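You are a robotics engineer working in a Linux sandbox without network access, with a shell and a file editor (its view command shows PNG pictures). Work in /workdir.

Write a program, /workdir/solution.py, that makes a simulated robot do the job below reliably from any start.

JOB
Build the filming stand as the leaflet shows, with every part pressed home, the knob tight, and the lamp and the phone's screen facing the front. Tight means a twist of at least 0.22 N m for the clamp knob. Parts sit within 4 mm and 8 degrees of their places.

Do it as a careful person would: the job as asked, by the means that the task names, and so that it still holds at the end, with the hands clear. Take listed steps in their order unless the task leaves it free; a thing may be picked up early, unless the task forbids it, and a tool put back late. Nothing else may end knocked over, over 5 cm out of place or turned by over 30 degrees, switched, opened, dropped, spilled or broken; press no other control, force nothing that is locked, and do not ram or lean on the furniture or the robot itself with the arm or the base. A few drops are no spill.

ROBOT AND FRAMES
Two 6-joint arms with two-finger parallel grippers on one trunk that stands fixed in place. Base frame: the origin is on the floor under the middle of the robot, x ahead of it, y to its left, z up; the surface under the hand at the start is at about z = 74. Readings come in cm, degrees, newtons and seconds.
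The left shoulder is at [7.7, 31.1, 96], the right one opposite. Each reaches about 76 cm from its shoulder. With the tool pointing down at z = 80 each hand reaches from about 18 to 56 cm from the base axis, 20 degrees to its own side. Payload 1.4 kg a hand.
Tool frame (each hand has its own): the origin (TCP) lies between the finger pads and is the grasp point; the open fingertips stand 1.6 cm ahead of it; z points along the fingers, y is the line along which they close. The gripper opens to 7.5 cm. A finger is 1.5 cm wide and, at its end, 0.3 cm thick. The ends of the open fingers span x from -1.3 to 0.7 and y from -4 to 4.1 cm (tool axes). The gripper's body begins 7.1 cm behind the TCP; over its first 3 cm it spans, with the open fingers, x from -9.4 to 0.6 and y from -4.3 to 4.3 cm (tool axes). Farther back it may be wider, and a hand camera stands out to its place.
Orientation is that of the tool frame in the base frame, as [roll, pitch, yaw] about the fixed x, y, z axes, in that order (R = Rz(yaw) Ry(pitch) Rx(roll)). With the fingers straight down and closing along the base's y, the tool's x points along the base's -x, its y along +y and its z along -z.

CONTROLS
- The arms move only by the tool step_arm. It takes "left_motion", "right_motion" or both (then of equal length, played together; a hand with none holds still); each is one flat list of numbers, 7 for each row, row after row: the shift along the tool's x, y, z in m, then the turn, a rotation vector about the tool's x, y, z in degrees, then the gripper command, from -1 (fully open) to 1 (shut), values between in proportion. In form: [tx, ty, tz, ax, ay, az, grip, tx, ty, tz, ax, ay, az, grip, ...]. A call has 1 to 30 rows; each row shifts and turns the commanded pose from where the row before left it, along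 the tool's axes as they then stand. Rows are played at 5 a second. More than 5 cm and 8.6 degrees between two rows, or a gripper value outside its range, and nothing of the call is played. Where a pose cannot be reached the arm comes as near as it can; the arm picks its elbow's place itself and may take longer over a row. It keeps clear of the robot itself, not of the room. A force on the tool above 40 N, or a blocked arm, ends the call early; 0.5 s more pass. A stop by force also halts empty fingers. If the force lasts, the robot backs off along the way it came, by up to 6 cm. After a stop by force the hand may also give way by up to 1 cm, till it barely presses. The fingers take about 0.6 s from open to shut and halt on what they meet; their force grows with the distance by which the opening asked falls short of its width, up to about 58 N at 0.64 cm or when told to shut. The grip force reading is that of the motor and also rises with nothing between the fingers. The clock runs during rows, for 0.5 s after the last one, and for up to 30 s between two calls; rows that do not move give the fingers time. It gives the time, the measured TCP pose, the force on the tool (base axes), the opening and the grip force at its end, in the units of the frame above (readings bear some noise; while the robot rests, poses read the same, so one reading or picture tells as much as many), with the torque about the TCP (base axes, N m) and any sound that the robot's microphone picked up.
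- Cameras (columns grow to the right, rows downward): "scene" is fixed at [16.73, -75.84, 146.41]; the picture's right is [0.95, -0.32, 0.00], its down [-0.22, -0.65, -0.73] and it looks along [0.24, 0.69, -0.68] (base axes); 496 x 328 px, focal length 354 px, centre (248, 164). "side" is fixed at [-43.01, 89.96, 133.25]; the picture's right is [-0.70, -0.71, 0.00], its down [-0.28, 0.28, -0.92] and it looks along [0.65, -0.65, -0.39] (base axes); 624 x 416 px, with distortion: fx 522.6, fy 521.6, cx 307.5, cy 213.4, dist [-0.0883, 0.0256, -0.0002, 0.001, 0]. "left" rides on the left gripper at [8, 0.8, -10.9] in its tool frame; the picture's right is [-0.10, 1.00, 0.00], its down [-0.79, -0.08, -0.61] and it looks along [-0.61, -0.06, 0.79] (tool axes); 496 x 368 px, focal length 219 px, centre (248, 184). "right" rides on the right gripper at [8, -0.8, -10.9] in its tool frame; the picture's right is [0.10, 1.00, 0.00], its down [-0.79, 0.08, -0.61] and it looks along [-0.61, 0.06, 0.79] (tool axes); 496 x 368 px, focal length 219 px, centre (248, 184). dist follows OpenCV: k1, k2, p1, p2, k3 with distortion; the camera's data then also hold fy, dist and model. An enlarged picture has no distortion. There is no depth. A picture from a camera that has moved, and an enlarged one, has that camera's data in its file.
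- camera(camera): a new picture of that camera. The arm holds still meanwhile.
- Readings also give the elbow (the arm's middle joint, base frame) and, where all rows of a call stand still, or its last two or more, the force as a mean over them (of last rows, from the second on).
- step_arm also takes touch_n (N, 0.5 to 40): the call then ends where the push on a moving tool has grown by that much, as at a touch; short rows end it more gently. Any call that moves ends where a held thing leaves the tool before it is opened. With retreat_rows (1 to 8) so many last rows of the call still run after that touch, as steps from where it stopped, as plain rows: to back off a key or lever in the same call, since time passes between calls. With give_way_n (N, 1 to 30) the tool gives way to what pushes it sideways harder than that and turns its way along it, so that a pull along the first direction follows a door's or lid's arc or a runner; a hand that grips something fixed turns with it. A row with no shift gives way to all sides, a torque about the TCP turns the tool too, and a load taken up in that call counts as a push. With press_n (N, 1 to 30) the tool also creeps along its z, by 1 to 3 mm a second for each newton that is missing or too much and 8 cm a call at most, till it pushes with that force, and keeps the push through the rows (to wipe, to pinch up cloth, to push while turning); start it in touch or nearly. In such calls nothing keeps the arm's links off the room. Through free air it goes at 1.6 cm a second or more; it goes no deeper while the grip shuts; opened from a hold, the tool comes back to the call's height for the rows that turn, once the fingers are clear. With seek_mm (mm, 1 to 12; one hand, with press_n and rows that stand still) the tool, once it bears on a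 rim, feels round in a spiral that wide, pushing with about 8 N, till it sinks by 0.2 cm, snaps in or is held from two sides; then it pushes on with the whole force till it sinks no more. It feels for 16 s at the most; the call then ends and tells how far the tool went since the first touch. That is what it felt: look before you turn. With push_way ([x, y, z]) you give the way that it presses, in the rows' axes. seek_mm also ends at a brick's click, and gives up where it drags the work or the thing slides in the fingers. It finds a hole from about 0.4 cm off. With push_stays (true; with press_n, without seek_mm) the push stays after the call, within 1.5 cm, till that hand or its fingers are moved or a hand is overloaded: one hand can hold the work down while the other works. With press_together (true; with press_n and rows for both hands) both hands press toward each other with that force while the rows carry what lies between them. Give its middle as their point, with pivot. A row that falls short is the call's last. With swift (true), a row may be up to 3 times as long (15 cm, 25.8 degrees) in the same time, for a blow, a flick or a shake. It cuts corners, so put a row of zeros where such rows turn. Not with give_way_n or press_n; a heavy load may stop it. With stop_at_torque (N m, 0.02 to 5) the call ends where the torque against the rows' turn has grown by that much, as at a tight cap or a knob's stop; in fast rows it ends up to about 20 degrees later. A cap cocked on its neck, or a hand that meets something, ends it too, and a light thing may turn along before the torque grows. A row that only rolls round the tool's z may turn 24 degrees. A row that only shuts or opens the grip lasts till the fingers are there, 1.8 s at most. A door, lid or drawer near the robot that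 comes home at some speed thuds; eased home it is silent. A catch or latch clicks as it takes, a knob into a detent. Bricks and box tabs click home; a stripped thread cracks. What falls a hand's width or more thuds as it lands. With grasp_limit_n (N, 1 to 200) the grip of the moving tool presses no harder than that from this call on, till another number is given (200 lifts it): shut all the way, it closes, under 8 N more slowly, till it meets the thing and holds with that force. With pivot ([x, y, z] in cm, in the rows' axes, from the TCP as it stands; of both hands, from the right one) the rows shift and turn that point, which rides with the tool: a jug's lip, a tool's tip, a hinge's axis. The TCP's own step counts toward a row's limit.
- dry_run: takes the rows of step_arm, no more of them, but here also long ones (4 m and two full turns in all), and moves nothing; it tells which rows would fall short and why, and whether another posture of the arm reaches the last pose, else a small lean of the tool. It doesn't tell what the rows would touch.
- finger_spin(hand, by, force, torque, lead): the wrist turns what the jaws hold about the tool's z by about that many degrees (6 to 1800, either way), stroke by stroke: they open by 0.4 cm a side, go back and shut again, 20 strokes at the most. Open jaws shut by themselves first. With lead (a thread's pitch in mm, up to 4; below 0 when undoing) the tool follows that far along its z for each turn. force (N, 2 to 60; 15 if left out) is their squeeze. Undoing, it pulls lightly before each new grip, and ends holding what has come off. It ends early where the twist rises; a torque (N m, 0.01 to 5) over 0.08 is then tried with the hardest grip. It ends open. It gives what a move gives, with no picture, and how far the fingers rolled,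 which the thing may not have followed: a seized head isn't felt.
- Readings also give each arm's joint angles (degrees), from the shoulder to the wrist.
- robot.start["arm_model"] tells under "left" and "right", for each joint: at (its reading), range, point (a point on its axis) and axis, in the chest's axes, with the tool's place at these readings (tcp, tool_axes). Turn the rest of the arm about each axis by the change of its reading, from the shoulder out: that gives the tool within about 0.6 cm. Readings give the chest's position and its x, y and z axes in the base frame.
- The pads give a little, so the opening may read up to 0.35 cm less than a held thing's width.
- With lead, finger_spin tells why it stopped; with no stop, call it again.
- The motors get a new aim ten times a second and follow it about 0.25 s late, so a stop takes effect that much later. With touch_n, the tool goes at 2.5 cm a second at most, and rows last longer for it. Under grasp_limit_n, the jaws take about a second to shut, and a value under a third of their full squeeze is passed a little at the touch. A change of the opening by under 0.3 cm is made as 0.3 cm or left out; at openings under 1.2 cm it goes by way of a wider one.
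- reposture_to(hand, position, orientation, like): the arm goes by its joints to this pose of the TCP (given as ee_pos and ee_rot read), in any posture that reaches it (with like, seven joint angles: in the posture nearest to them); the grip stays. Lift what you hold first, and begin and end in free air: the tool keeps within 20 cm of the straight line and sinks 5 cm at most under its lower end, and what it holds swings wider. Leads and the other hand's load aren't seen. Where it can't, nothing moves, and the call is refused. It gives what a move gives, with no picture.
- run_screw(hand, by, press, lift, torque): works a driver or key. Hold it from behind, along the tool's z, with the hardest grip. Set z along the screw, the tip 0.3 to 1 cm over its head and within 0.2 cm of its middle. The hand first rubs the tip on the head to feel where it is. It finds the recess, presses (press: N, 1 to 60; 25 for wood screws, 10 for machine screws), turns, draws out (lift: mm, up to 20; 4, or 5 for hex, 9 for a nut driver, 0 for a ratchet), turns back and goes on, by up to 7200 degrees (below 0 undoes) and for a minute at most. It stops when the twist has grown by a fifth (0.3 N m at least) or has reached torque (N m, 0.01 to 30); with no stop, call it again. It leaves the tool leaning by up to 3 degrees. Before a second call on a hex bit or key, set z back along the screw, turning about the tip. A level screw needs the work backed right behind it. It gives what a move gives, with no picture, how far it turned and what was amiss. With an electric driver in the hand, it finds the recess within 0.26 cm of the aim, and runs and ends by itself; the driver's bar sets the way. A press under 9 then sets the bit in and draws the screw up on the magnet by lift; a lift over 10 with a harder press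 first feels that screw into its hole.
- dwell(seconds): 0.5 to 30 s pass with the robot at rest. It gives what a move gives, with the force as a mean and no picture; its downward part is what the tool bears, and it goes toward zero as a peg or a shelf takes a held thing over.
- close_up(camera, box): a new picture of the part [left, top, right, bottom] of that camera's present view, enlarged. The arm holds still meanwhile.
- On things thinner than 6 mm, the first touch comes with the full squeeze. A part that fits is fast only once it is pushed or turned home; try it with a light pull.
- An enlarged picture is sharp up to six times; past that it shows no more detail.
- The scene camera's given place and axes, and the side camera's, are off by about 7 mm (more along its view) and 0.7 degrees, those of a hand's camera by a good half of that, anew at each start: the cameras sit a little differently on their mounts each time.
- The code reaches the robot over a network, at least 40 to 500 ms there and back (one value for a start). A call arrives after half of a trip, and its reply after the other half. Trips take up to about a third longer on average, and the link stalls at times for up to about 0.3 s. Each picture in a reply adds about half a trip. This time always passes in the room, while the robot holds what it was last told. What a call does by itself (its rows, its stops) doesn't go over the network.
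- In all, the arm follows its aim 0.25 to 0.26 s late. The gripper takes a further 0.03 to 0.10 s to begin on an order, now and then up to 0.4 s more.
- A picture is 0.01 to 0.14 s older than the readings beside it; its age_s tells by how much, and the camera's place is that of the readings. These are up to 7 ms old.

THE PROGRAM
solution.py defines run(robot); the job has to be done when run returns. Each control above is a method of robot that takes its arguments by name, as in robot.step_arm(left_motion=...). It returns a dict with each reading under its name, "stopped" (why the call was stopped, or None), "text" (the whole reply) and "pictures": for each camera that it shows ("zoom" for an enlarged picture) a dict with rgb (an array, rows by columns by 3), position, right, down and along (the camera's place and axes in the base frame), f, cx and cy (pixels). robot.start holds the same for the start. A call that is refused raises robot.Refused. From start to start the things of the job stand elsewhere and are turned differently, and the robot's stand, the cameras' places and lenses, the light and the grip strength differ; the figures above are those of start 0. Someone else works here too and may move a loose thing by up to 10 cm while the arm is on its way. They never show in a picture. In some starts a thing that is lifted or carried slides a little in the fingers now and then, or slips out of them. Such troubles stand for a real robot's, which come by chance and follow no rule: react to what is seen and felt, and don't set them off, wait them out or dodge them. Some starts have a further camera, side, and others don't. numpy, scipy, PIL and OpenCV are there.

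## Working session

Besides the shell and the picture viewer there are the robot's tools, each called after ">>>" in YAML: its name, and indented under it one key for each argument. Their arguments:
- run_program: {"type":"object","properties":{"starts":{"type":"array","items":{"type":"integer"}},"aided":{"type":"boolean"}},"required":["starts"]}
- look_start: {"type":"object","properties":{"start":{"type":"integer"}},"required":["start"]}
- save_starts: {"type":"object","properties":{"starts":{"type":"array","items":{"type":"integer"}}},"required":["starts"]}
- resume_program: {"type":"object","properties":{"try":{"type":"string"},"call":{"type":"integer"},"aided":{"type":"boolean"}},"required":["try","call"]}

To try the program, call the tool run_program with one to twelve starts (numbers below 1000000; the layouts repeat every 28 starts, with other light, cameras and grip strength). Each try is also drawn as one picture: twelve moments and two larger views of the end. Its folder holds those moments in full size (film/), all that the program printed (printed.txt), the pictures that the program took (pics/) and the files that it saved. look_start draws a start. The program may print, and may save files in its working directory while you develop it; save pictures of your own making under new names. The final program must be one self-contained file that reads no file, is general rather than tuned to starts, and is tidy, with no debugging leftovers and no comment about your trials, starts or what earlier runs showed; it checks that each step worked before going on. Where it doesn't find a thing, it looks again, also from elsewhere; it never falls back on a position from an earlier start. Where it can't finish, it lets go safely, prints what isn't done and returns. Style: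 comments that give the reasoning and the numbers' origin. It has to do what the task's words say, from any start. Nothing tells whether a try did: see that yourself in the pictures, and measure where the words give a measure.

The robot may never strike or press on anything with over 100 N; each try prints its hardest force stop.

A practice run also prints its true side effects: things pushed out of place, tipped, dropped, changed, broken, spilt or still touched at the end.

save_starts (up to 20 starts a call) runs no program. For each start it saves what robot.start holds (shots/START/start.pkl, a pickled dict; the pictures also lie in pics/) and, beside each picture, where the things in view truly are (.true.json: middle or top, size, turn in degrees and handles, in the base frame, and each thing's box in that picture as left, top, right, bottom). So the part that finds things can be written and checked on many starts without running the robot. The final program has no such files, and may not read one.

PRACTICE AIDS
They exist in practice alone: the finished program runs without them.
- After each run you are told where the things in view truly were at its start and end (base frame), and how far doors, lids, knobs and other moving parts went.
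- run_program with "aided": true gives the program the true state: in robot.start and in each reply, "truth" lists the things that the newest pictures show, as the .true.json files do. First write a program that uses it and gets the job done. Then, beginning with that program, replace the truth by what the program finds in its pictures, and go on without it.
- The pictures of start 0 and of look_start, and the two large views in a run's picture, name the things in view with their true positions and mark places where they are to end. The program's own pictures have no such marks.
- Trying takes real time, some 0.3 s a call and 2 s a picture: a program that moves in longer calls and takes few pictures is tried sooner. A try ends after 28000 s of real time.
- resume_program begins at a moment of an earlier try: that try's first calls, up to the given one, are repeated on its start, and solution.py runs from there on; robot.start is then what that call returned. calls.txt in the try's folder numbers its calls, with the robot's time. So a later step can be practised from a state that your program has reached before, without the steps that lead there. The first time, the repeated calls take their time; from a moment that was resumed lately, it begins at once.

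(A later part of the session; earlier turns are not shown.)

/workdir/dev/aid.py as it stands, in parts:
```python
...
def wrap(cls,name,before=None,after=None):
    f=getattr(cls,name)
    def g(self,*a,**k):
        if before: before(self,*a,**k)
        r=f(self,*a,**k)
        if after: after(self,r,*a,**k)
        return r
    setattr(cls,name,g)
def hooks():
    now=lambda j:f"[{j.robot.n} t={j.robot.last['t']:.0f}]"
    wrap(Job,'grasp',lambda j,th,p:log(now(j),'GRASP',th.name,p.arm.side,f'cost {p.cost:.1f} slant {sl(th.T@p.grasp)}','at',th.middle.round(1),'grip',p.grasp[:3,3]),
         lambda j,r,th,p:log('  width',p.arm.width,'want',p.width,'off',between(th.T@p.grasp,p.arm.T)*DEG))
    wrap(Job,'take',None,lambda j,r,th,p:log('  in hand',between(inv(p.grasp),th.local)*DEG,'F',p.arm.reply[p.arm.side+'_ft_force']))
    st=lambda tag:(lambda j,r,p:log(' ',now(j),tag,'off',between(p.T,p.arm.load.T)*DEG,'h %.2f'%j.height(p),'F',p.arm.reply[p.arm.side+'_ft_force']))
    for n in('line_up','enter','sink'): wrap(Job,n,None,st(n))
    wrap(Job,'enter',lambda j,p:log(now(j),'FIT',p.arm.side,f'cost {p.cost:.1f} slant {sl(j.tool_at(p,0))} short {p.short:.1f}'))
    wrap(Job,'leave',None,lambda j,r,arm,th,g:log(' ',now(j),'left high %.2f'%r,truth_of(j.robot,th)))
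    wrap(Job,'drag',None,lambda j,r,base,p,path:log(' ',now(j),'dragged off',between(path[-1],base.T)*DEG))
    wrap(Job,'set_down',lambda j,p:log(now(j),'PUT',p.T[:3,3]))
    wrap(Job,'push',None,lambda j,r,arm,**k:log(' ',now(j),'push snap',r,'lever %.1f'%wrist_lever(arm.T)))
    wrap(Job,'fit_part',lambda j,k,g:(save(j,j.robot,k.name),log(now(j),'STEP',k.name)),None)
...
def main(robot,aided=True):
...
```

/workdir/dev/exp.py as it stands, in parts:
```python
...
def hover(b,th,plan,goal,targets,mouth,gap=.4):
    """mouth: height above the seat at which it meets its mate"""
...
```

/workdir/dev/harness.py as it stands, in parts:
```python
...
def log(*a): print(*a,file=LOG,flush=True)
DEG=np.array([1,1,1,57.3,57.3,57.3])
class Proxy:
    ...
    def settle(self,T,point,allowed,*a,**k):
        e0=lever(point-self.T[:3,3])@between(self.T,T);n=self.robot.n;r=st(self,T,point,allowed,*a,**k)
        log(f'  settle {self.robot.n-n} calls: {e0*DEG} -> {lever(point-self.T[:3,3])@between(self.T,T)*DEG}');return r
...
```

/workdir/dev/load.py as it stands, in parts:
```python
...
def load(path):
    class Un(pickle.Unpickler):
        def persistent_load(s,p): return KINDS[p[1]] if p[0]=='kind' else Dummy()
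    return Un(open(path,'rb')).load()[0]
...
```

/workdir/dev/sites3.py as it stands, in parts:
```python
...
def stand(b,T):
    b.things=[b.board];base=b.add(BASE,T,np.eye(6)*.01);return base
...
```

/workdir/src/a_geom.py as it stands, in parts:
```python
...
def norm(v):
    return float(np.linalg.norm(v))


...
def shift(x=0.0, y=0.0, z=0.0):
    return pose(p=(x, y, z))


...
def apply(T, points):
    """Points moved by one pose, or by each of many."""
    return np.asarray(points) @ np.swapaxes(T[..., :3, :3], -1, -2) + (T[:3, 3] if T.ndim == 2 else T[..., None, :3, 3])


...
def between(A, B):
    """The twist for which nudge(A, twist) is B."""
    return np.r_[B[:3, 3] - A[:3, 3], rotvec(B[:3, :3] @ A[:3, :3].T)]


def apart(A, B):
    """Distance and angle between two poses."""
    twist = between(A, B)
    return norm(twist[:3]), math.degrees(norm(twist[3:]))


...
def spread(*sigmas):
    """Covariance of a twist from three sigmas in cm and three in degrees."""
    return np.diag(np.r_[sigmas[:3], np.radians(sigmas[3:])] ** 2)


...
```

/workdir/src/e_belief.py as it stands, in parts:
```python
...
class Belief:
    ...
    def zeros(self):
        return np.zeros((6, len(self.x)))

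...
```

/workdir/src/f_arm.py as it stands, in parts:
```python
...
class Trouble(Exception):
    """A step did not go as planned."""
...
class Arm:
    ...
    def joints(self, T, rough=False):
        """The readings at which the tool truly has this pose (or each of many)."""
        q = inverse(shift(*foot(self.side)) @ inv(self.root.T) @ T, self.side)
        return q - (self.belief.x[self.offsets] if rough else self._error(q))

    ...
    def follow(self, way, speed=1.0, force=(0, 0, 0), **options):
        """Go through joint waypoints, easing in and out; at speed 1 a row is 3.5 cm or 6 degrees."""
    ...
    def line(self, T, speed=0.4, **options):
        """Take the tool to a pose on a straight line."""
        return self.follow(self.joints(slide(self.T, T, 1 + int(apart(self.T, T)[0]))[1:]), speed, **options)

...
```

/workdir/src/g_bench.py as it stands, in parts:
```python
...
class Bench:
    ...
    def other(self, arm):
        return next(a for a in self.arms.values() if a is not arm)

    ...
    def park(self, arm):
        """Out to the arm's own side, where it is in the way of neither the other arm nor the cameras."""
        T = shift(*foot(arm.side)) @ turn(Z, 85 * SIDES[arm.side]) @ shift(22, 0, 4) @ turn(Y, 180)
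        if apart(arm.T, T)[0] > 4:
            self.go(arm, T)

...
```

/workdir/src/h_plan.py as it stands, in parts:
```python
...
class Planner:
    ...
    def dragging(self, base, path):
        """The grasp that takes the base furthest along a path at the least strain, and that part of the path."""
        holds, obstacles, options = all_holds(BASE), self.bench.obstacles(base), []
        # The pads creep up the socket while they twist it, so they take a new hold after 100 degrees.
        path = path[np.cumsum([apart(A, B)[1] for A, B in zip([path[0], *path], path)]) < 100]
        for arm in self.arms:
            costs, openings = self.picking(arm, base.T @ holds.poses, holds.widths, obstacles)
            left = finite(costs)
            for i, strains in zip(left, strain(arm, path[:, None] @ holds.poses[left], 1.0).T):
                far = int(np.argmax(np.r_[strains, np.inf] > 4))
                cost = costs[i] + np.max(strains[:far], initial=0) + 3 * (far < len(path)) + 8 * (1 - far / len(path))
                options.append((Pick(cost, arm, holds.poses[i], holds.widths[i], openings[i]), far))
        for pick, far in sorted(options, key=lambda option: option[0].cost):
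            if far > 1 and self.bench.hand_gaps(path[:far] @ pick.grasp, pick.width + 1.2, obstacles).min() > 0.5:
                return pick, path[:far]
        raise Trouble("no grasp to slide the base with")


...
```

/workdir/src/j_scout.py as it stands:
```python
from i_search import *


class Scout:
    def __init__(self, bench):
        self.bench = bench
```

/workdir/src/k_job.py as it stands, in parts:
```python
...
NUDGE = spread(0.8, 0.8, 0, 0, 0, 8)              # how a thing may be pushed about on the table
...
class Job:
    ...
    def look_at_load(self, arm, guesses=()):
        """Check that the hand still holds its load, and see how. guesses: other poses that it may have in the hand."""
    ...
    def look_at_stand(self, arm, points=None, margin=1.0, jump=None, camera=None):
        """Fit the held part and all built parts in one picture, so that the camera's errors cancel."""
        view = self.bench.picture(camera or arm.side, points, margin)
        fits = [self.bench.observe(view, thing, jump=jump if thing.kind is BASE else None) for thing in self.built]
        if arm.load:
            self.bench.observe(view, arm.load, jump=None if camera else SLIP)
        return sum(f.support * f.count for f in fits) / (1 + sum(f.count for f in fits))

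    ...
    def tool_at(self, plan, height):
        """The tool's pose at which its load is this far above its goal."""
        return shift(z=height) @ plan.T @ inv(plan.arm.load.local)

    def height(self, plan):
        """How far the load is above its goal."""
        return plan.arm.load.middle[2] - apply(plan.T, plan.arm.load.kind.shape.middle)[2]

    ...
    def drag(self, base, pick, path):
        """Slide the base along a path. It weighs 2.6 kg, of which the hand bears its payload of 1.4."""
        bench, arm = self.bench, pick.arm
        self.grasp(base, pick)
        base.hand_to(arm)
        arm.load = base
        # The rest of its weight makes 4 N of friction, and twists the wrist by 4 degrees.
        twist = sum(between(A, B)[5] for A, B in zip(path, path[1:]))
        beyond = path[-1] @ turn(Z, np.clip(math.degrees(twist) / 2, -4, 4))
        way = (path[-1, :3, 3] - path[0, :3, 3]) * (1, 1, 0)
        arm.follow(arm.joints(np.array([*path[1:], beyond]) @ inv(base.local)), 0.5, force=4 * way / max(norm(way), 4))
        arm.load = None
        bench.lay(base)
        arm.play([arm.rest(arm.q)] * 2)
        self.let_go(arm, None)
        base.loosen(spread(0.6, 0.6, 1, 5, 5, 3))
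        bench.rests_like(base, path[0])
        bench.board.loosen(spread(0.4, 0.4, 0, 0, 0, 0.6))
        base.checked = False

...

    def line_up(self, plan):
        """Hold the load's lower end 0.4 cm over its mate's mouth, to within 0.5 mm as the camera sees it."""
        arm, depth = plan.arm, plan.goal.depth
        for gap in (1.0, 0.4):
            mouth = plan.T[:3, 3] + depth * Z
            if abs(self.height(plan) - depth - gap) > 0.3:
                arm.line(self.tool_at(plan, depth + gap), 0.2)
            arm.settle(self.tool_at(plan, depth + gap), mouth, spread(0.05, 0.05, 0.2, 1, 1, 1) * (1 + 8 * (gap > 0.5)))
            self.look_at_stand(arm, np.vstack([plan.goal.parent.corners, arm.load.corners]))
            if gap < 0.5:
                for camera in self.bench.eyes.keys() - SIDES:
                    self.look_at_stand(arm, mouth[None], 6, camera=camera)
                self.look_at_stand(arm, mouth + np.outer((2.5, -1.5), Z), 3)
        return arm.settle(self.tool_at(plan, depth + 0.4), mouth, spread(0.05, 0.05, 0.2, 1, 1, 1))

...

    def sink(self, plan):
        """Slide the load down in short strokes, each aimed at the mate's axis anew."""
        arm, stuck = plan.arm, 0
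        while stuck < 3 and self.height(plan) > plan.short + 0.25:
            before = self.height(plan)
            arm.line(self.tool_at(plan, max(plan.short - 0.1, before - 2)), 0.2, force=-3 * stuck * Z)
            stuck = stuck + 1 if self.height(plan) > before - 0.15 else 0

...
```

```bash
cd /workdir && ./l2 12; ./l2 40
```

```text
runs/029_start12
0.12 1.4 0 t 17 base [-10.2 5.1] board [-.1 .] F [13.5, -7.1, -14.8] dz .58 lag [-.59 -.12]
0.12 1.4 0 t 17 base [9.3 -5.4] board [.1 .] F [-17.9, 11.4, -13.7] dz .69 lag [.78 .29]
0.25 1.4 0 t 8 base [-8.9 5.] board [-.3 .2] F [10.5, -6.3, -17.8] dz .57 lag [-.99 .31]
0.25 1.4 0 t 9 base [8.8 -5.1] board [.1 -.1] F [-22.2, 12.9, -9.8] dz .47 lag [.93 .47]
0.5 1.8 0 t 5 base [-9.5 5.4] board [. .] F [12.3, -7.6, -17.7] dz .64 lag [-.27 -.06]
0.5 1.8 0 t 5 base [9.7 -5.5] board [.5 -.4] F [-20.2, 13.2, -13.6] dz .69 lag [.65 .26]
0.5 1.4 0 t 5 base [-8.7 5.] board [-.4 .4] F [11.3, -7.2, -16.5] dz .59 lag [-1.27 .46]
0.5 1.4 0 t 5 base [7.7 -4.5] board [.9 -.7] F [-17.4, 12.7, -9.0] dz .40 lag [1.99 -.]
runs/029_start40
0.12 1.2 0 t 17 base [-9.7 5.] board [-.1 .] F [13.7, -7.2, -14.2] dz .50 lag [-1.06 -.02]
0.12 1.2 0 t 16 base [8.2 -4.8] board [.1 .] F [-23.9, 15.4, -8.3] dz .63 lag [1.51 -.04]
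0.12 1.6 0 t 14 base [-8.2 4.9] board [-.1 .] F [13.1, -8.8, -15.2] dz .99 lag [-.99 -.13]
0.12 1.6 0 t 17 base [9.1 -5.2] board [.1 .] F [-17.2, 11.3, -13.3] dz .41 lag [.6 .29]
 press [2.1, .2, 17.4]
0.25 1.4 20 t 9 base [-9.1 5.] board [-.2 .1] F [11.4, -8.5, -12.2] dz .65 lag [-1.09 .12]
 press [-.5, -1.6, 16.7]
0.25 1.4 20 t 9 base [8.5 -5.] board [.1 -.1] F [-23.5, 15.7, -10.8] dz .50 lag [1.2 .41]
 press [.1, .0, 17.9]
0.5 1.4 20 t 5 base [-8.8 5.1] board [-.4 .3] F [12.5, -7.7, -18.0] dz .64 lag [-.96 .05]
 press [2.9, .4, 17.5]
0.5 1.4 20 t 5 base [7.5 -4.4] board [.3 -.2] F [-22.4, 14.7, -12.7] dz .52 lag [2.69 -.52]
```

```bash
cd /workdir && python3 - <<'E'
def sub(path,a,b):
    s=open(path).read();assert s.count(a)==1,(path,a,s.count(a));open(path,'w').write(s.replace(a,b))
sub('src/h_plan.py','''        # The pads creep up the socket while they twist it, so they take a new hold after 100 degrees.
        path = path[np.cumsum([apart(A, B)[1] for A, B in zip([path[0], *path], path)]) < 100]
''','''        # The pads creep up the socket meanwhile, so they take a new hold after 18 cm or 90 degrees.
        path = path[np.cumsum([max(np.divide(apart(A, B), (18, 90))) for A, B in zip([path[0], *path], path)]) < 1]
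''')
sub('src/k_job.py','''        arm.follow(arm.joints(np.array([*path[1:], beyond]) @ inv(base.local)), 0.5, force=4 * way / max(norm(way), 4))''','''        # Much faster than 1 cm a second, the base chatters and takes the board along.
        arm.follow(arm.joints(np.array([*path[1:], beyond]) @ inv(base.local)), 0.13, force=7 * way / max(norm(way), 6))''')
sub('src/k_job.py','The rest of its weight makes 4 N of friction','The rest of its weight makes 7 N of friction')
E
./l2 16 "STEP shutter" | tail -12; ./l2 18 "STEP column" "cands\|CHECK\|^    \|aid.py" | cut -c1-170 | head -70
```

```text
 [101 t=194] left high .07 true [31.9, 3.8, 76.7] yaw 91.0 tilt 0 est-true [.05 -.04 -.03]
[101 t=194] STEP column
[103 t=198] GRASP column right cost 5.0 slant 1 at [31. -33.6 75.8] grip [-.7 . 5.94]
Traceback (most recent call last):
 File "/workdir/src/k_job.py", line 295, in work
 File "/workdir/src/k_job.py", line 273, in fit_part
 File "/workdir/src/k_job.py", line 119, in fetch
 File "/workdir/src/k_job.py", line 112, in lift
 File "/workdir/src/k_job.py", line 81, in take
 File "/workdir/src/k_job.py", line 60, in grasp
f_arm.Trouble: the column is not where it was

runs/028_start18
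[75 t=117] STEP column
 o20 [79] column sup .54 n 286 d [-2.5 1.89 -1.1 .89 4.03 -1.22] true [54.5, -36.4, 82.4] yaw 154.0 tilt 0 est-true [1.13 -.67 .]
[79 t=132] GRASP column right cost 5.5 slant 30 at [55.6 -37.1 82.4] grip [.35 . 13.01]
 o21 [81] column sup .67 n 166 d [.09 -.16 -.33 -1.04 .21 -.36] true [54.5, -36.4, 82.4] yaw 154.0 tilt 0 est-true [1.21 -.48 -.]
 settle 1 calls: [.2 -.05 .16 -.14 -.43 .01] -> [.04 -.01 .11 .06 -.12 -.33]
 settle 1 calls: [.26 -.11 .23 .03 -.48 .05] -> [.05 -.03 .03 .25 -.08 .14]
 width 1.94 want 2.0 off [-.07 .03 -.05 -.26 .1 -.16]
 o22 [88] column sup .66 n 254 d [.13 .09 -.04 .54 -.47 .24] true [54.3, -36.5, 85.0] yaw 154.0 tilt 1 est-true [1.24 -.37 .01]
 in hand [-.11 .07 .04 -.54 -.11 -.01] F [-.4, .0, -5.0]
[88 t=147] FIT right cost 3.8 slant 30 short .0
 o23 [91] column sup .71 n 256 d [.01 .06 -.03 .42 -.02 .12] true [38.7, 12.6, 87.3] yaw -89.0 tilt 0 est-true [1.52 -.35 .38]
 o24 [92] base sup .84 n 164 d [1.43 -.26 .32 -.21 .74 -2.22] true [37.7, 12.2, 76.3] yaw -91.0 tilt 0 est-true [-.06 -.05 .]
 o24 [92] shutter remote sup .00 n 0 d [. . . . . .] true [34.2, 5.5, 76.7] yaw -90.0 tilt 0 est-true [-.07 -.07 -.02]
 o24 [92] column sup .71 n 170 d [.01 .04 -.03 .13 -.02 .09] true [38.7, 12.6, 87.3] yaw -89.0 tilt 0 est-true [-.01 -.04 .12]
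 settle 1 calls: [.16 -.28 -.17 -.23 .18 -.54] -> [.14 .05 -.01 .34 .13 .2]
 settle 1 calls: [.14 .05 -.21 .34 .13 .2] -> [.03 .04 -.29 .31 .4 -.19]
 o25 [96] base sup .84 n 226 d [-.04 .23 .01 .02 .05 .07] true [37.7, 12.2, 76.3] yaw -91.0 tilt 0 est-true [-.06 -.04 .]
 o25 [96] shutter remote sup .00 n 0 d [. . . . . .] true [34.2, 5.5, 76.7] yaw -90.0 tilt 0 est-true [-.06 -.06 -.02]
 o25 [96] column sup .72 n 170 d [.01 .02 -.03 .13 -.05 .04] true [40.3, 12.1, 87.0] yaw -91.0 tilt 1 est-true [-.05 -.03 .07]
 settle 2 calls: [-.15 -.16 -.74 -.42 .73 -.24] -> [. -. -.29 .01 .32 -.23]
 o26 [100] base sup .80 n 222 d [-.06 .01 -.08 -.1 .05 -.03] true [37.7, 12.2, 76.3] yaw -91.0 tilt 0 est-true [-.06 -.04 .]
 o26 [100] shutter remote sup .00 n 0 d [. . . . . .] true [34.2, 5.5, 76.7] yaw -90.0 tilt 0 est-true [-.06 -.06 -.02]
 o26 [100] column sup .72 n 170 d [.02 .01 -.02 .07 -.07 .03] true [40.4, 12.4, 86.6] yaw -90.0 tilt 0 est-true [-.07 -.1 .04]
 o27 [101] base sup .57 n 585 d [2.59 .68 -.14 .22 -.98 -.46] true [37.7, 12.2, 76.3] yaw -91.0 tilt 0 est-true [-.05 -.04 .]
 o27 [101] shutter remote sup .89 n 48 d [-.25 .39 -.28 .05 -.07 .05] true [34.2, 5.5, 76.7] yaw -90.0 tilt 0 est-true [-.06 -.04 .]
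 o27 [101] column sup .74 n 206 d [-.17 .28 -.27 .12 .03 .13] true [40.4, 12.4, 86.6] yaw -90.0 tilt 0 est-true [-.06 -.08 .]
 o28 [102] base sup .71 n 584 d [.12 .15 -.09 -.15 .1 -.24] true [37.7, 12.2, 76.3] yaw -91.0 tilt 0 est-true [-.04 -.03 .]
 o28 [102] shutter remote sup .92 n 51 d [.02 .09 .04 .04 .31 .05] true [34.2, 5.5, 76.7] yaw -90.0 tilt 0 est-true [-.07 -.03 .04]
 o28 [102] column sup .68 n 170 d [.02 -.01 .03 -.3 .07 -.11] true [40.4, 12.4, 86.5] yaw -90.0 tilt 0 est-true [-.04 -.09 .13]
 o29 [103] base sup .74 n 366 d [-.01 .05 -.02 .28 -.13 .02] true [37.7, 12.2, 76.3] yaw -91.0 tilt 0 est-true [-.04 -.04 .]
 o29 [103] shutter remote sup .00 n 0 d [. . . . . .] true [34.2, 5.5, 76.7] yaw -90.0 tilt 0 est-true [-.07 -.04 .04]
 o29 [103] column sup .82 n 238 d [.01 -.05 .08 -.16 -.02 -.17] true [40.4, 12.4, 86.5] yaw -90.0 tilt 0 est-true [-.03 -.09 .12]
 settle 1 calls: [-.28 -.19 -.42 -.04 .5 -.1] -> [.01 . -.31 .1 .08 .31]
 [104 t=169] line_up off [-.02 -. 2.91 -.1 -.08 -.31] h 2.91 F [-4.2, -5.0, -2.3]
 settle 0 calls: [.08 .03 .1 -.02 .06 .09] -> [.08 .03 .1 -.02 .06 .09]
 o30 [108] base sup .85 n 211 d [.03 .04 -.02 -.09 .03 -.07] true [37.7, 12.2, 76.3] yaw -91.0 tilt 0 est-true [-.04 -.03 .]
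 o30 [108] shutter remote sup .00 n 0 d [. . . . . .] true [34.2, 5.5, 76.7] yaw -90.0 tilt 0 est-true [-.07 -.04 .04]
 o30 [108] column sup .73 n 170 d [.01 . -.01 .1 -.06 .01] true [40.2, 12.2, 86.7] yaw -91.0 tilt 0 est-true [.02 -.02 .09]
 settle 6 calls: [.13 .14 -.47 .06 .06 .18] -> [.05 -.01 -.05 -.01 .16 -.93]
 o31 [116] base sup .84 n 218 d [-.02 .03 .02 -.02 .03 .04] true [37.7, 12.2, 76.3] yaw -91.0 tilt 0 est-true [-.04 -.03 .]
 o31 [116] shutter remote sup .00 n 0 d [. . . . . .] true [34.2, 5.5, 76.7] yaw -90.0 tilt 0 est-true [-.07 -.04 .04]
 o31 [116] column sup .71 n 170 d [.01 .01 -.02 .09 -.05 .05] true [40.3, 12.4, 86.2] yaw -90.0 tilt 0 est-true [-.01 -.11 .16]
 o32 [117] base sup .66 n 398 d [.3 -.48 .42 -.1 .06 .11] true [37.7, 12.2, 76.3] yaw -91.0 tilt 0 est-true [-.04 -.03 .]
 o32 [117] shutter remote sup .90 n 52 d [-.15 .2 -.18 -.01 -.06 .] true [34.2, 5.5, 76.7] yaw -90.0 tilt 0 est-true [-.07 -.03 .04]
 o32 [117] column sup .75 n 201 d [-.03 .07 -.09 .1 -.06 .07] true [40.3, 12.4, 86.2] yaw -90.0 tilt 0 est-true [-.02 -.09 .12]
 o33 [118] base sup .71 n 571 d [-. -.03 . .09 .02 -.02] true [37.7, 12.2, 76.3] yaw -91.0 tilt 0 est-true [-.04 -.03 .]
 o33 [118] shutter remote sup .93 n 51 d [.05 .13 -.04 .05 .1 .05] true [34.2, 5.5, 76.7] yaw -90.0 tilt 0 est-true [-.07 -.03 .05]
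 o33 [118] column sup .70 n 175 d [. -.05 .03 -.18 .03 -.12] true [40.3, 12.4, 86.2] yaw -90.0 tilt 0 est-true [-.01 -.1 .14]
 o34 [119] base sup .78 n 356 d [. .02 .01 .09 -.02 .11] true [37.7, 12.2, 76.3] yaw -91.0 tilt 0 est-true [-.04 -.03 .]
 o34 [119] shutter remote sup .00 n 0 d [. . . . . .] true [34.2, 5.5, 76.7] yaw -90.0 tilt 0 est-true [-.08 -.04 .05]
 o34 [119] column sup .82 n 242 d [.01 -.04 .06 -.17 .05 -.1] true [40.3, 12.4, 86.2] yaw -90.0 tilt 0 est-true [-. -.1 .14]
 settle 5 calls: [-.2 -.19 -.14 -.17 .42 -.83] -> [. -.02 -.12 -.07 .3 -.96]
 [124 t=192] line_up off [-. .01 2.72 .07 -.3 .96] h 2.72 F [-1.0, -.2, -1.6]
 [126 t=212.9] step_arm {'press_n': 9, 'seek_mm': 4, 'push_way': [.5040510214111997, .017335590370339608, .8634998813670087]} stopped: None {'the right tool went since th
 settle 2 calls: [-.33 .22 -.19 -.12 .06 .38] -> [.1 .02 .38 -.25 -.87 -.45]
 o35 [132] base sup .83 n 211 d [.04 .12 .08 .13 .01 -.01] true [37.7, 12.2, 76.3] yaw -91.0 tilt 0 est-true [-.04 -.03 .]
 o35 [132] shutter remote sup .00 n 0 d [. . . . . .] true [34.2, 5.5, 76.7] yaw -90.0 tilt 0 est-true [-.08 -.03 .05]
 o35 [132] column sup .62 n 170 d [. -.53 .08 -1.69 .01 -.38] true [40.4, 12.0, 86.4] yaw -90.0 tilt 3 est-true [-.02 -.07 .18]
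 settle 4 calls: [.01 .28 .23 .46 -.33 -.04] -> [-.02 -.01 .14 -.04 -.35 .13]
 o36 [138] base sup .83 n 203 d [-.04 -.05 -.09 -.14 .07 -.08] true [37.7, 12.2, 76.3] yaw -91.0 tilt 0 est-true [-.04 -.03 .]
 o36 [138] shutter remote sup .00 n 0 d [. . . . . .] true [34.2, 5.5, 76.7] yaw -90.0 tilt 0 est-true [-.08 -.04 .05]
 o36 [138] column sup .72 n 170 d [.02 -.19 -.02 -1.01 -.06 .06] true [40.4, 12.4, 86.1] yaw -91.0 tilt 2 est-true [.03 -.14 .08]
 o37 [139] base sup .67 n 394 d [.28 -.42 .39 -.08 .03 .06] true [37.7, 12.2, 76.3] yaw -91.0 tilt 0 est-true [-.04 -.03 .]
 o37 [139] shutter remote sup .86 n 52 d [-.2 .3 -.27 -.01 -.02 -.] true [34.2, 5.5, 76.7] yaw -90.0 tilt 0 est-true [-.07 -.03 .05]
 o37 [139] column sup .73 n 203 d [-.13 .21 -.19 -.21 .1 .01] true [40.4, 12.4, 86.1] yaw -91.0 tilt 2 est-true [.03 -.11 .06]
 o38 [140] base sup .70 n 566 d [. -.01 .01 .1 -. -.] true [37.7, 12.2, 76.3] yaw -91.0 tilt 0 est-true [-.04 -.03 .]
 o38 [140] shutter remote sup .93 n 51 d [.04 .09 -.03 .05 .06 .03] true [34.2, 5.5, 76.7] yaw -90.0 tilt 0 est-true [-.07 -.04 .06]
 o38 [140] column sup .71 n 177 d [-.03 -.09 .04 -.44 -.01 .01] true [40.4, 12.4, 86.1] yaw -90.0 tilt 2 est-true [.03 -.08 .06]
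 o39 [141] base sup .79 n 366 d [-. -.01 .03 -.15 .09 .03] true [37.7, 12.2, 76.3] yaw -91.0 tilt 0 est-true [-.04 -.03 .]
```

```bash
cd /workdir && cat dev/mont.py; ./py - <<'E'
import cv2,numpy as np
d='/workdir/runs/028_start18/'
im=[cv2.resize(cv2.imread(d+f'o{n:03d}.jpg'),(620,440)) for n in (31,34,32,33)]
cv2.imwrite('/workdir/v/a.png',np.vstack([np.hstack(im[:2]),np.hstack(im[2:])]))
E
./l2 18 "STEP column" | tail -22
```

```text
import cv2,numpy as np
def mont(ims,path,cols=4,labels=None,size=None,gamma=1.0):
    out=[]
    for k,i in enumerate(ims):
        i=i.copy()
        if size: i=cv2.resize(i,size,interpolation=cv2.INTER_AREA if size[0]<i.shape[1] else cv2.INTER_CUBIC)
        if gamma!=1: i=(255*(i/255.)**gamma).astype(np.uint8)
        i=np.ascontiguousarray(i[...,::-1])
        if labels: cv2.putText(i,str(labels[k]),(3,14),0,0.5,(0,255,255),1)
        out.append(i)
    while len(out)%cols: out.append(out[0]*0)
    cv2.imwrite(path,np.vstack([np.hstack(out[i:i+cols]) for i in range(0,len(out),cols)]))
runs/028_start18
[75 t=117] STEP column
[79 t=132] GRASP column right cost 5.5 slant 30 at [55.6 -37.1 82.4] grip [.35 . 13.01]
 width 1.94 want 2.0 off [-.07 .03 -.05 -.26 .1 -.16]
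 in hand [-.11 .07 .04 -.54 -.11 -.01] F [-.4, .0, -5.0]
[88 t=147] FIT right cost 3.8 slant 30 short .0
 [104 t=169] line_up off [-.02 -. 2.91 -.1 -.08 -.31] h 2.91 F [-4.2, -5.0, -2.3]
 [124 t=192] line_up off [-. .01 2.72 .07 -.3 .96] h 2.72 F [-1.0, -.2, -1.6]
 [126 t=212.9] step_arm {'press_n': 9, 'seek_mm': 4, 'push_way': [.5040510214111997, .017335590370339608, .8634998813670087]} stopped: None {'the right tool went since the first touch': [-.05, -.13, -
 [147 t=240] line_up off [.03 .04 2.63 -1.12 .28 .15] h 2.63 F [-8.1, -6.6, -4.3]
 [166 t=263] line_up off [.01 .02 2.66 -.26 .42 -1.11] h 2.66 F [.7, .5, -1.5]
 [168 t=283.8] step_arm {'press_n': 9, 'seek_mm': 4, 'push_way': [.5502253663485959, .013751651131992022, .8349029514366907]} stopped: None {'the right tool went since the first touch': [-.06, -.05, -
Traceback (most recent call last):
 File "/workdir/src/k_job.py", line 295, in work
 File "/workdir/src/k_job.py", line 275, in fit_part
 File "/workdir/src/k_job.py", line 237, in enter
f_arm.Trouble: the column does not go in
```

View /workdir/v/a.png

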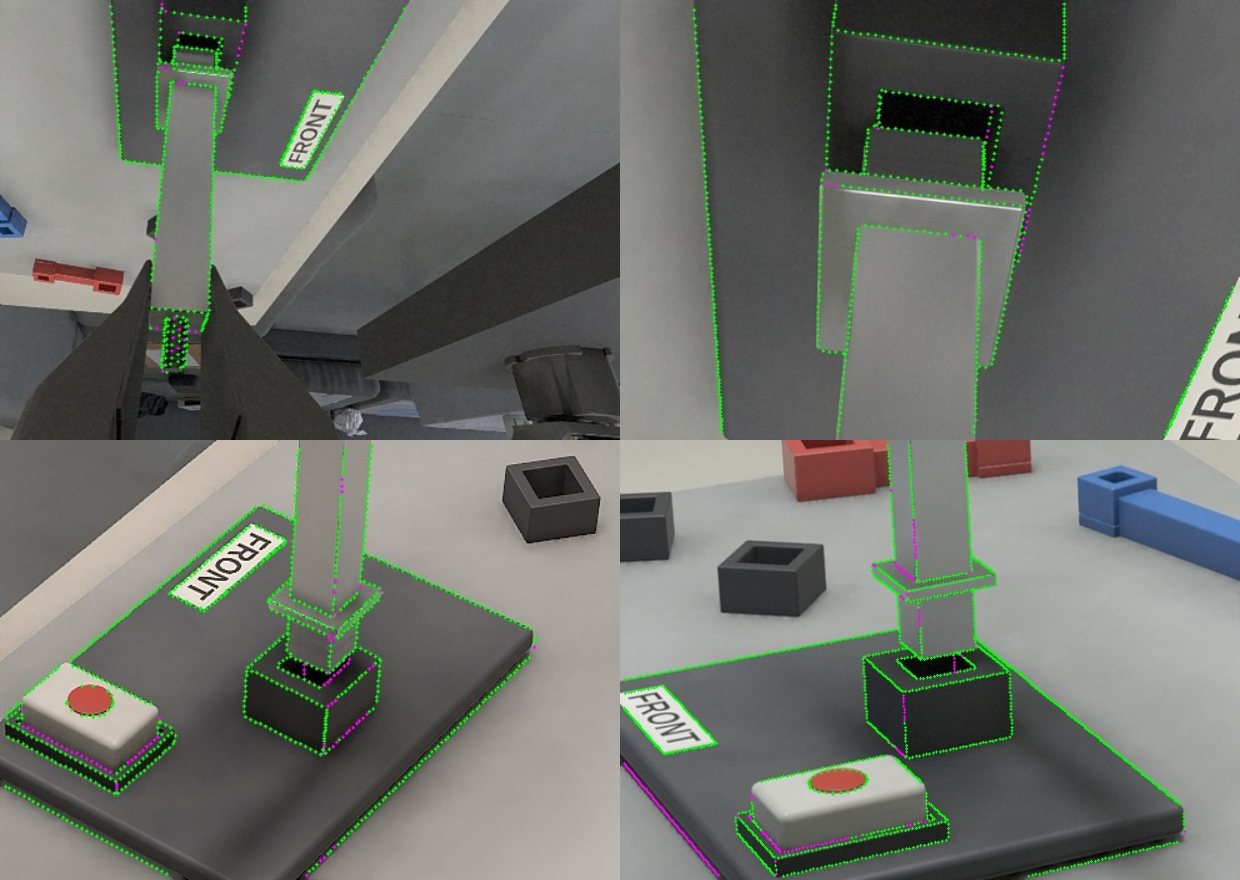

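```bash
cd /workdir && grep -h "seek_mm" runs/*/log.txt | sed 's/push_way[^}]*}//' | cut -c1-420 | tail -8; grep -c . runs/028_start18/calls.txt; sed -n 104,106p runs/028_start18/calls.txt
```

```text
  [41 t=84.7] step_arm {'press_n': 20, ' stopped: None {'the right tool went since the first touch': [-0.04, 0.04, 0.01]}
  [92 t=173.5] step_arm {'press_n': 20, ' stopped: None {'the left tool went since the first touch': [-0.03, -0.06, -0.13]}
  [109 t=194.4] step_arm {'press_n': 9, 'seek_mm': 4, ' stopped: None {'the right tool went since the first touch': [0.0, 0.02, -0.08]}
  [180 t=272.7] step_arm {'press_n': 9, 'seek_mm': 4, ' stopped: None {'the left tool went since the first touch': [0.77, -0.74, -0.25]}
  [120 t=204.2] step_arm {'press_n': 9, 'seek_mm': 4, ' stopped: None {'the right tool went since the first touch': [0.12, -0.13, -0.45]}
  [191 t=342.6] step_arm {'press_n': 9, 'seek_mm': 4, ' stopped: None {'the left tool went since the first touch': [-0.11, 0.05, -0.04]}
  [126 t=212.9] step_arm {'press_n': 9, 'seek_mm': 4, ' stopped: None {'the right tool went since the first touch': [-0.05, -0.13, -0.09]}
  [168 t=283.8] step_arm {'press_n': 9, 'seek_mm': 4, ' stopped: None {'the right tool went since the first touch': [-0.06, -0.05, -0.11]}
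170
104 169.0 s step_arm
105 172.1 s step_arm
106 173.7 s step_arm
```

```bash
cd /workdir && python3 - <<'E'
s=open('src/k_job.py').read()
i=s.index('    def line_up(self, plan):');j=s.index('    def sink(self, plan):')
s=s[:i]+'''    def hover(self, plan, gap, slack, aside=(0, 0), tries=6):
        """Hold the load's lower end a gap over its mate's mouth, to within some slack."""
        arm, depth = plan.arm, plan.goal.depth
        T = shift(*aside) @ self.tool_at(plan, depth + gap)
        if abs(self.height(plan) - depth - gap) > 0.3:
            arm.line(T, 0.2)
        arm.settle(T, plan.T[:3, 3] + depth * Z, spread(slack, slack, 3 * slack, *[16 * slack] * 3), tries)

    def line_up(self, plan):
        """Bring the load just over its mate's mouth, and see from all sides how the two stand."""
        arm, mouth = plan.arm, plan.T[:3, 3] + plan.goal.depth * Z
        self.hover(plan, 0.8, 0.15)
        self.look_at_stand(arm, np.vstack([plan.goal.parent.corners, arm.load.corners]))
        self.hover(plan, 0.4, 0.1)
        for camera in self.bench.eyes.keys() - SIDES:
            self.look_at_stand(arm, mouth[None], 6, camera=camera)
        self.look_at_stand(arm, mouth + np.outer((2.5, -1.5), Z), 3)

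    def tap(self, plan, aside):
        """Lower the load lightly a little aside of the mouth's middle; returns where it lands."""
        arm = plan.arm
        self.hover(plan, 0.3, 0.05, aside, 3)
        arm.line(shift(*aside) @ self.tool_at(plan, plan.goal.depth - 0.75), 0.1, force=-Z)
        return apply(inv(shift(*plan.T[:3, 3])) @ arm.load.T, np.zeros(3))[:2] if plan.goal.stud == 0 else arm.load.T[:2, 3] - plan.T[:2, 3]

    def enter(self, plan):
        """Bring the load's lower end into its mate.

        The parts have no chamfers and about 1 mm of play, and the cameras are as far out. The wrist is too soft
        to slide a part about on a rim, so it is tapped down, each time where the mouth now most likely is.
        """
        bench, arm, goal = self.bench, plan.arm, plan.goal
        bench.park(bench.other(arm))
        bench.go(arm, self.tool_at(plan, goal.rise + 1))
        self.look_at_load(arm)
        self.look_at_stand(arm, jump=NUDGE)
        self.hover(plan, goal.rise - goal.depth, 0.15)
        for doubt in (0.08, 0.12, 0.16):
            self.line_up(plan)
            mouths = doubt * RANDOM.normal(size=(600, 2))
            odds, near = np.ones(600), np.exp(-((mouths[:, None] - mouths) ** 2).sum(2) / (2 * 0.06 ** 2))
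            for _ in range(8):
                landed = self.tap(plan, mouths[(near @ odds).argmax()])
                if self.height(plan) < goal.depth - min(0.42, goal.depth / 2):
                    return
                odds *= 1 - 0.9 * np.exp(-((mouths - landed) ** 2).sum(1) / (2 * 0.06 ** 2))
        raise Trouble(f"the {arm.load.name} does not go in")

'''+s[j:]
s=s.replace("        return apply(inv(shift(*plan.T[:3, 3])) @ arm.load.T, np.zeros(3))[:2] if plan.goal.stud == 0 else arm.load.T[:2, 3] - plan.T[:2, 3]\n","        return arm.load.T[:2, 3] - plan.T[:2, 3]\n")
open('src/k_job.py','w').write(s)
s=open('dev/aid.py').read()
s=s.replace("for n in('line_up','enter','sink'): wrap(Job,n,None,st(n))","""wrap(Job,'sink',None,st('sink'))
    def hov(j,r,p,*a): j._h=between(p.T,p.arm.load.T)*DEG
    wrap(Job,'hover',None,hov)
    def tapped(j,r,p,aside):
        d=between(p.T,p.arm.load.T)*DEG;log(f'  tap[{j.robot.n}] aim',aside,'hover',j._h[:2],'land',d[:2],'h %.2f'%(j.height(p)-p.goal.depth),'rot',d[3:].round(1))
    wrap(Job,'tap',None,tapped)""")
open('dev/aid.py','w').write(s)
E
cat > solution.py <<'E'
import sys; sys.path[:0]=['/workdir/src','/workdir/dev']
import aid
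def run(robot): aid.main(robot)
E
```

```text
(no output)
```

>>> run_program:
  starts: [12,18]
  aided: true

```text
start 12: the program ran to its end; ended at 764 s after 481 calls; force stops 0; side effects: none; picture: runs/030_start12/film.png
truly, at the start (base frame, cm): stand base middle [52.1, 2.2, 76.3], turned -87.0 degrees; spacer sleeve middle [32.8, 18.2, 75.5], turned -154.0 degrees; short stand arm middle [55.4, 25.4, 75.6], turned 114.0 degrees; spacer sleeve middle [42.2, 43.1, 75.5], turned 119.0 degrees; long stand arm middle [46.9, 31.4, 75.6], turned -87.0 degrees; spacer sleeve middle [25.8, 24.6, 75.5], turned -62.0 degrees; medium stand arm middle [27.2, -2.9, 75.6], turned 23.0 degrees; phone middle [48.4, -12.1, 78.6], turned -177.0 degrees; shutter remote middle [32.4, -35.9, 75.4], turned 6.0 degrees; square column middle [31.4, -23.1, 75.9], turned 8.0 degrees; clamp knob middle [31.4, -13.9, 75.6], turned 3.0 degrees; microphone middle [34.9, -42.1, 75.1], turned 101.0 degrees; foam windscreen middle [27.5, -31.5, 76.1], turned 10.0 degrees; video lamp middle [48.3, -32.1, 78.7], turned -87.0 degrees; phone cradle middle [48.5, -15.9, 77.1], turned 3.0 degrees; work board middle [41.6, 3.6, 74.3], turned -87.0 degrees
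truly, at the end (base frame, cm): stand base middle [38.2, 11.5, 76.3], turned -86.0 degrees; spacer sleeve middle [40.7, 11.6, 79.3], turned 4.0 degrees; short stand arm middle [40.5, 15.1, 81.2], turned -86.0 degrees; spacer sleeve middle [40.7, 11.6, 87.0], turned 93.0 degrees; long stand arm middle [41.0, 6.2, 84.9], turned -87.0 degrees; spacer sleeve middle [40.7, 11.6, 83.1], turned -86.0 degrees; medium stand arm middle [37.0, 11.4, 88.8], turned -86.0 degrees; phone middle [48.3, -12.1, 78.6], turned -177.0 degrees; shutter remote middle [35.2, 4.4, 76.7], turned 94.0 degrees; square column middle [40.7, 11.6, 83.6], turned 94.0 degrees; clamp knob middle [37.8, 30.9, 75.6], turned 154.0 degrees; microphone middle [34.9, -42.1, 75.1], turned 101.0 degrees; foam windscreen middle [27.5, -31.6, 76.1], turned -64.0 degrees; video lamp middle [48.2, -32.1, 78.7], turned -87.0 degrees; phone cradle middle [48.5, -15.9, 77.1], turned 3.0 degrees; work board middle [41.6, 3.6, 74.3], turned -87.0 degrees

start 18: the program ran to its end; ended at 1302 s after 828 calls; force stops 0; side effects: rig muff is still touched; picture: runs/030_start18/film.png
truly, at the start (base frame, cm): stand base middle [46.1, 2.2, 76.3], turned -92.0 degrees; spacer sleeve middle [39.0, 38.0, 75.5], turned 158.0 degrees; short stand arm middle [52.4, 41.0, 75.6], turned 170.0 degrees; spacer sleeve middle [41.9, 29.1, 75.5], turned 50.0 degrees; long stand arm middle [58.8, 24.6, 75.6], turned 103.0 degrees; spacer sleeve middle [32.4, 44.0, 75.5], turned 42.0 degrees; medium stand arm middle [60.5, 7.4, 75.6], turned -58.0 degrees; phone middle [51.5, -14.0, 78.6], turned 178.0 degrees; shutter remote middle [29.9, 1.4, 75.4], turned -103.0 degrees; square column middle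 [55.5, -38.2, 82.4], turned 153.0 degrees; clamp knob middle [38.6, -14.4, 75.6], turned -30.0 degrees; microphone middle [63.9, -32.5, 75.4], turned -2.0 degrees; foam windscreen middle [33.1, -36.0, 76.1], turned -175.0 degrees; video lamp middle [47.6, -40.1, 75.6], turned 57.0 degrees; phone cradle middle [52.1, -21.4, 75.5], turned -6.0 degrees; phone block middle [51.5, -16.0, 75.7], turned -92.0 degrees
truly, at the end (base frame, cm): stand base middle [36.3, 13.0, 76.3], turned -88.0 degrees; spacer sleeve middle [38.8, 13.1, 83.1], turned 92.0 degrees; short stand arm middle [38.6, 16.5, 81.2], turned -88.0 degrees; spacer sleeve middle [38.8, 13.1, 79.3], turned 92.0 degrees; long stand arm middle [38.9, 7.6, 84.8], turned -88.0 degrees; spacer sleeve middle [38.8, 13.1, 87.0], turned 2.0 degrees; medium stand arm middle [35.0, 12.9, 88.7], turned -88.0 degrees; phone middle [30.4, 12.6, 93.5], turned -88.0 degrees; shutter remote middle [33.1, 6.1, 76.7], turned -88.0 degrees; square column middle [38.8, 13.0, 83.6], turned -88.0 degrees; clamp knob middle [38.7, 13.0, 91.5], turned 9.0 degrees; microphone middle [38.4, 20.5, 83.9], turned -88.0 degrees; foam windscreen middle [33.1, -36.0, 76.1], turned -175.0 degrees; video lamp middle [39.2, 1.4, 87.5], turned -88.0 degrees; phone cradle middle [30.7, 12.7, 89.8], turned 92.0 degrees; parts block middle [49.9, -30.9, 75.7], turned -92.0 degrees
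```

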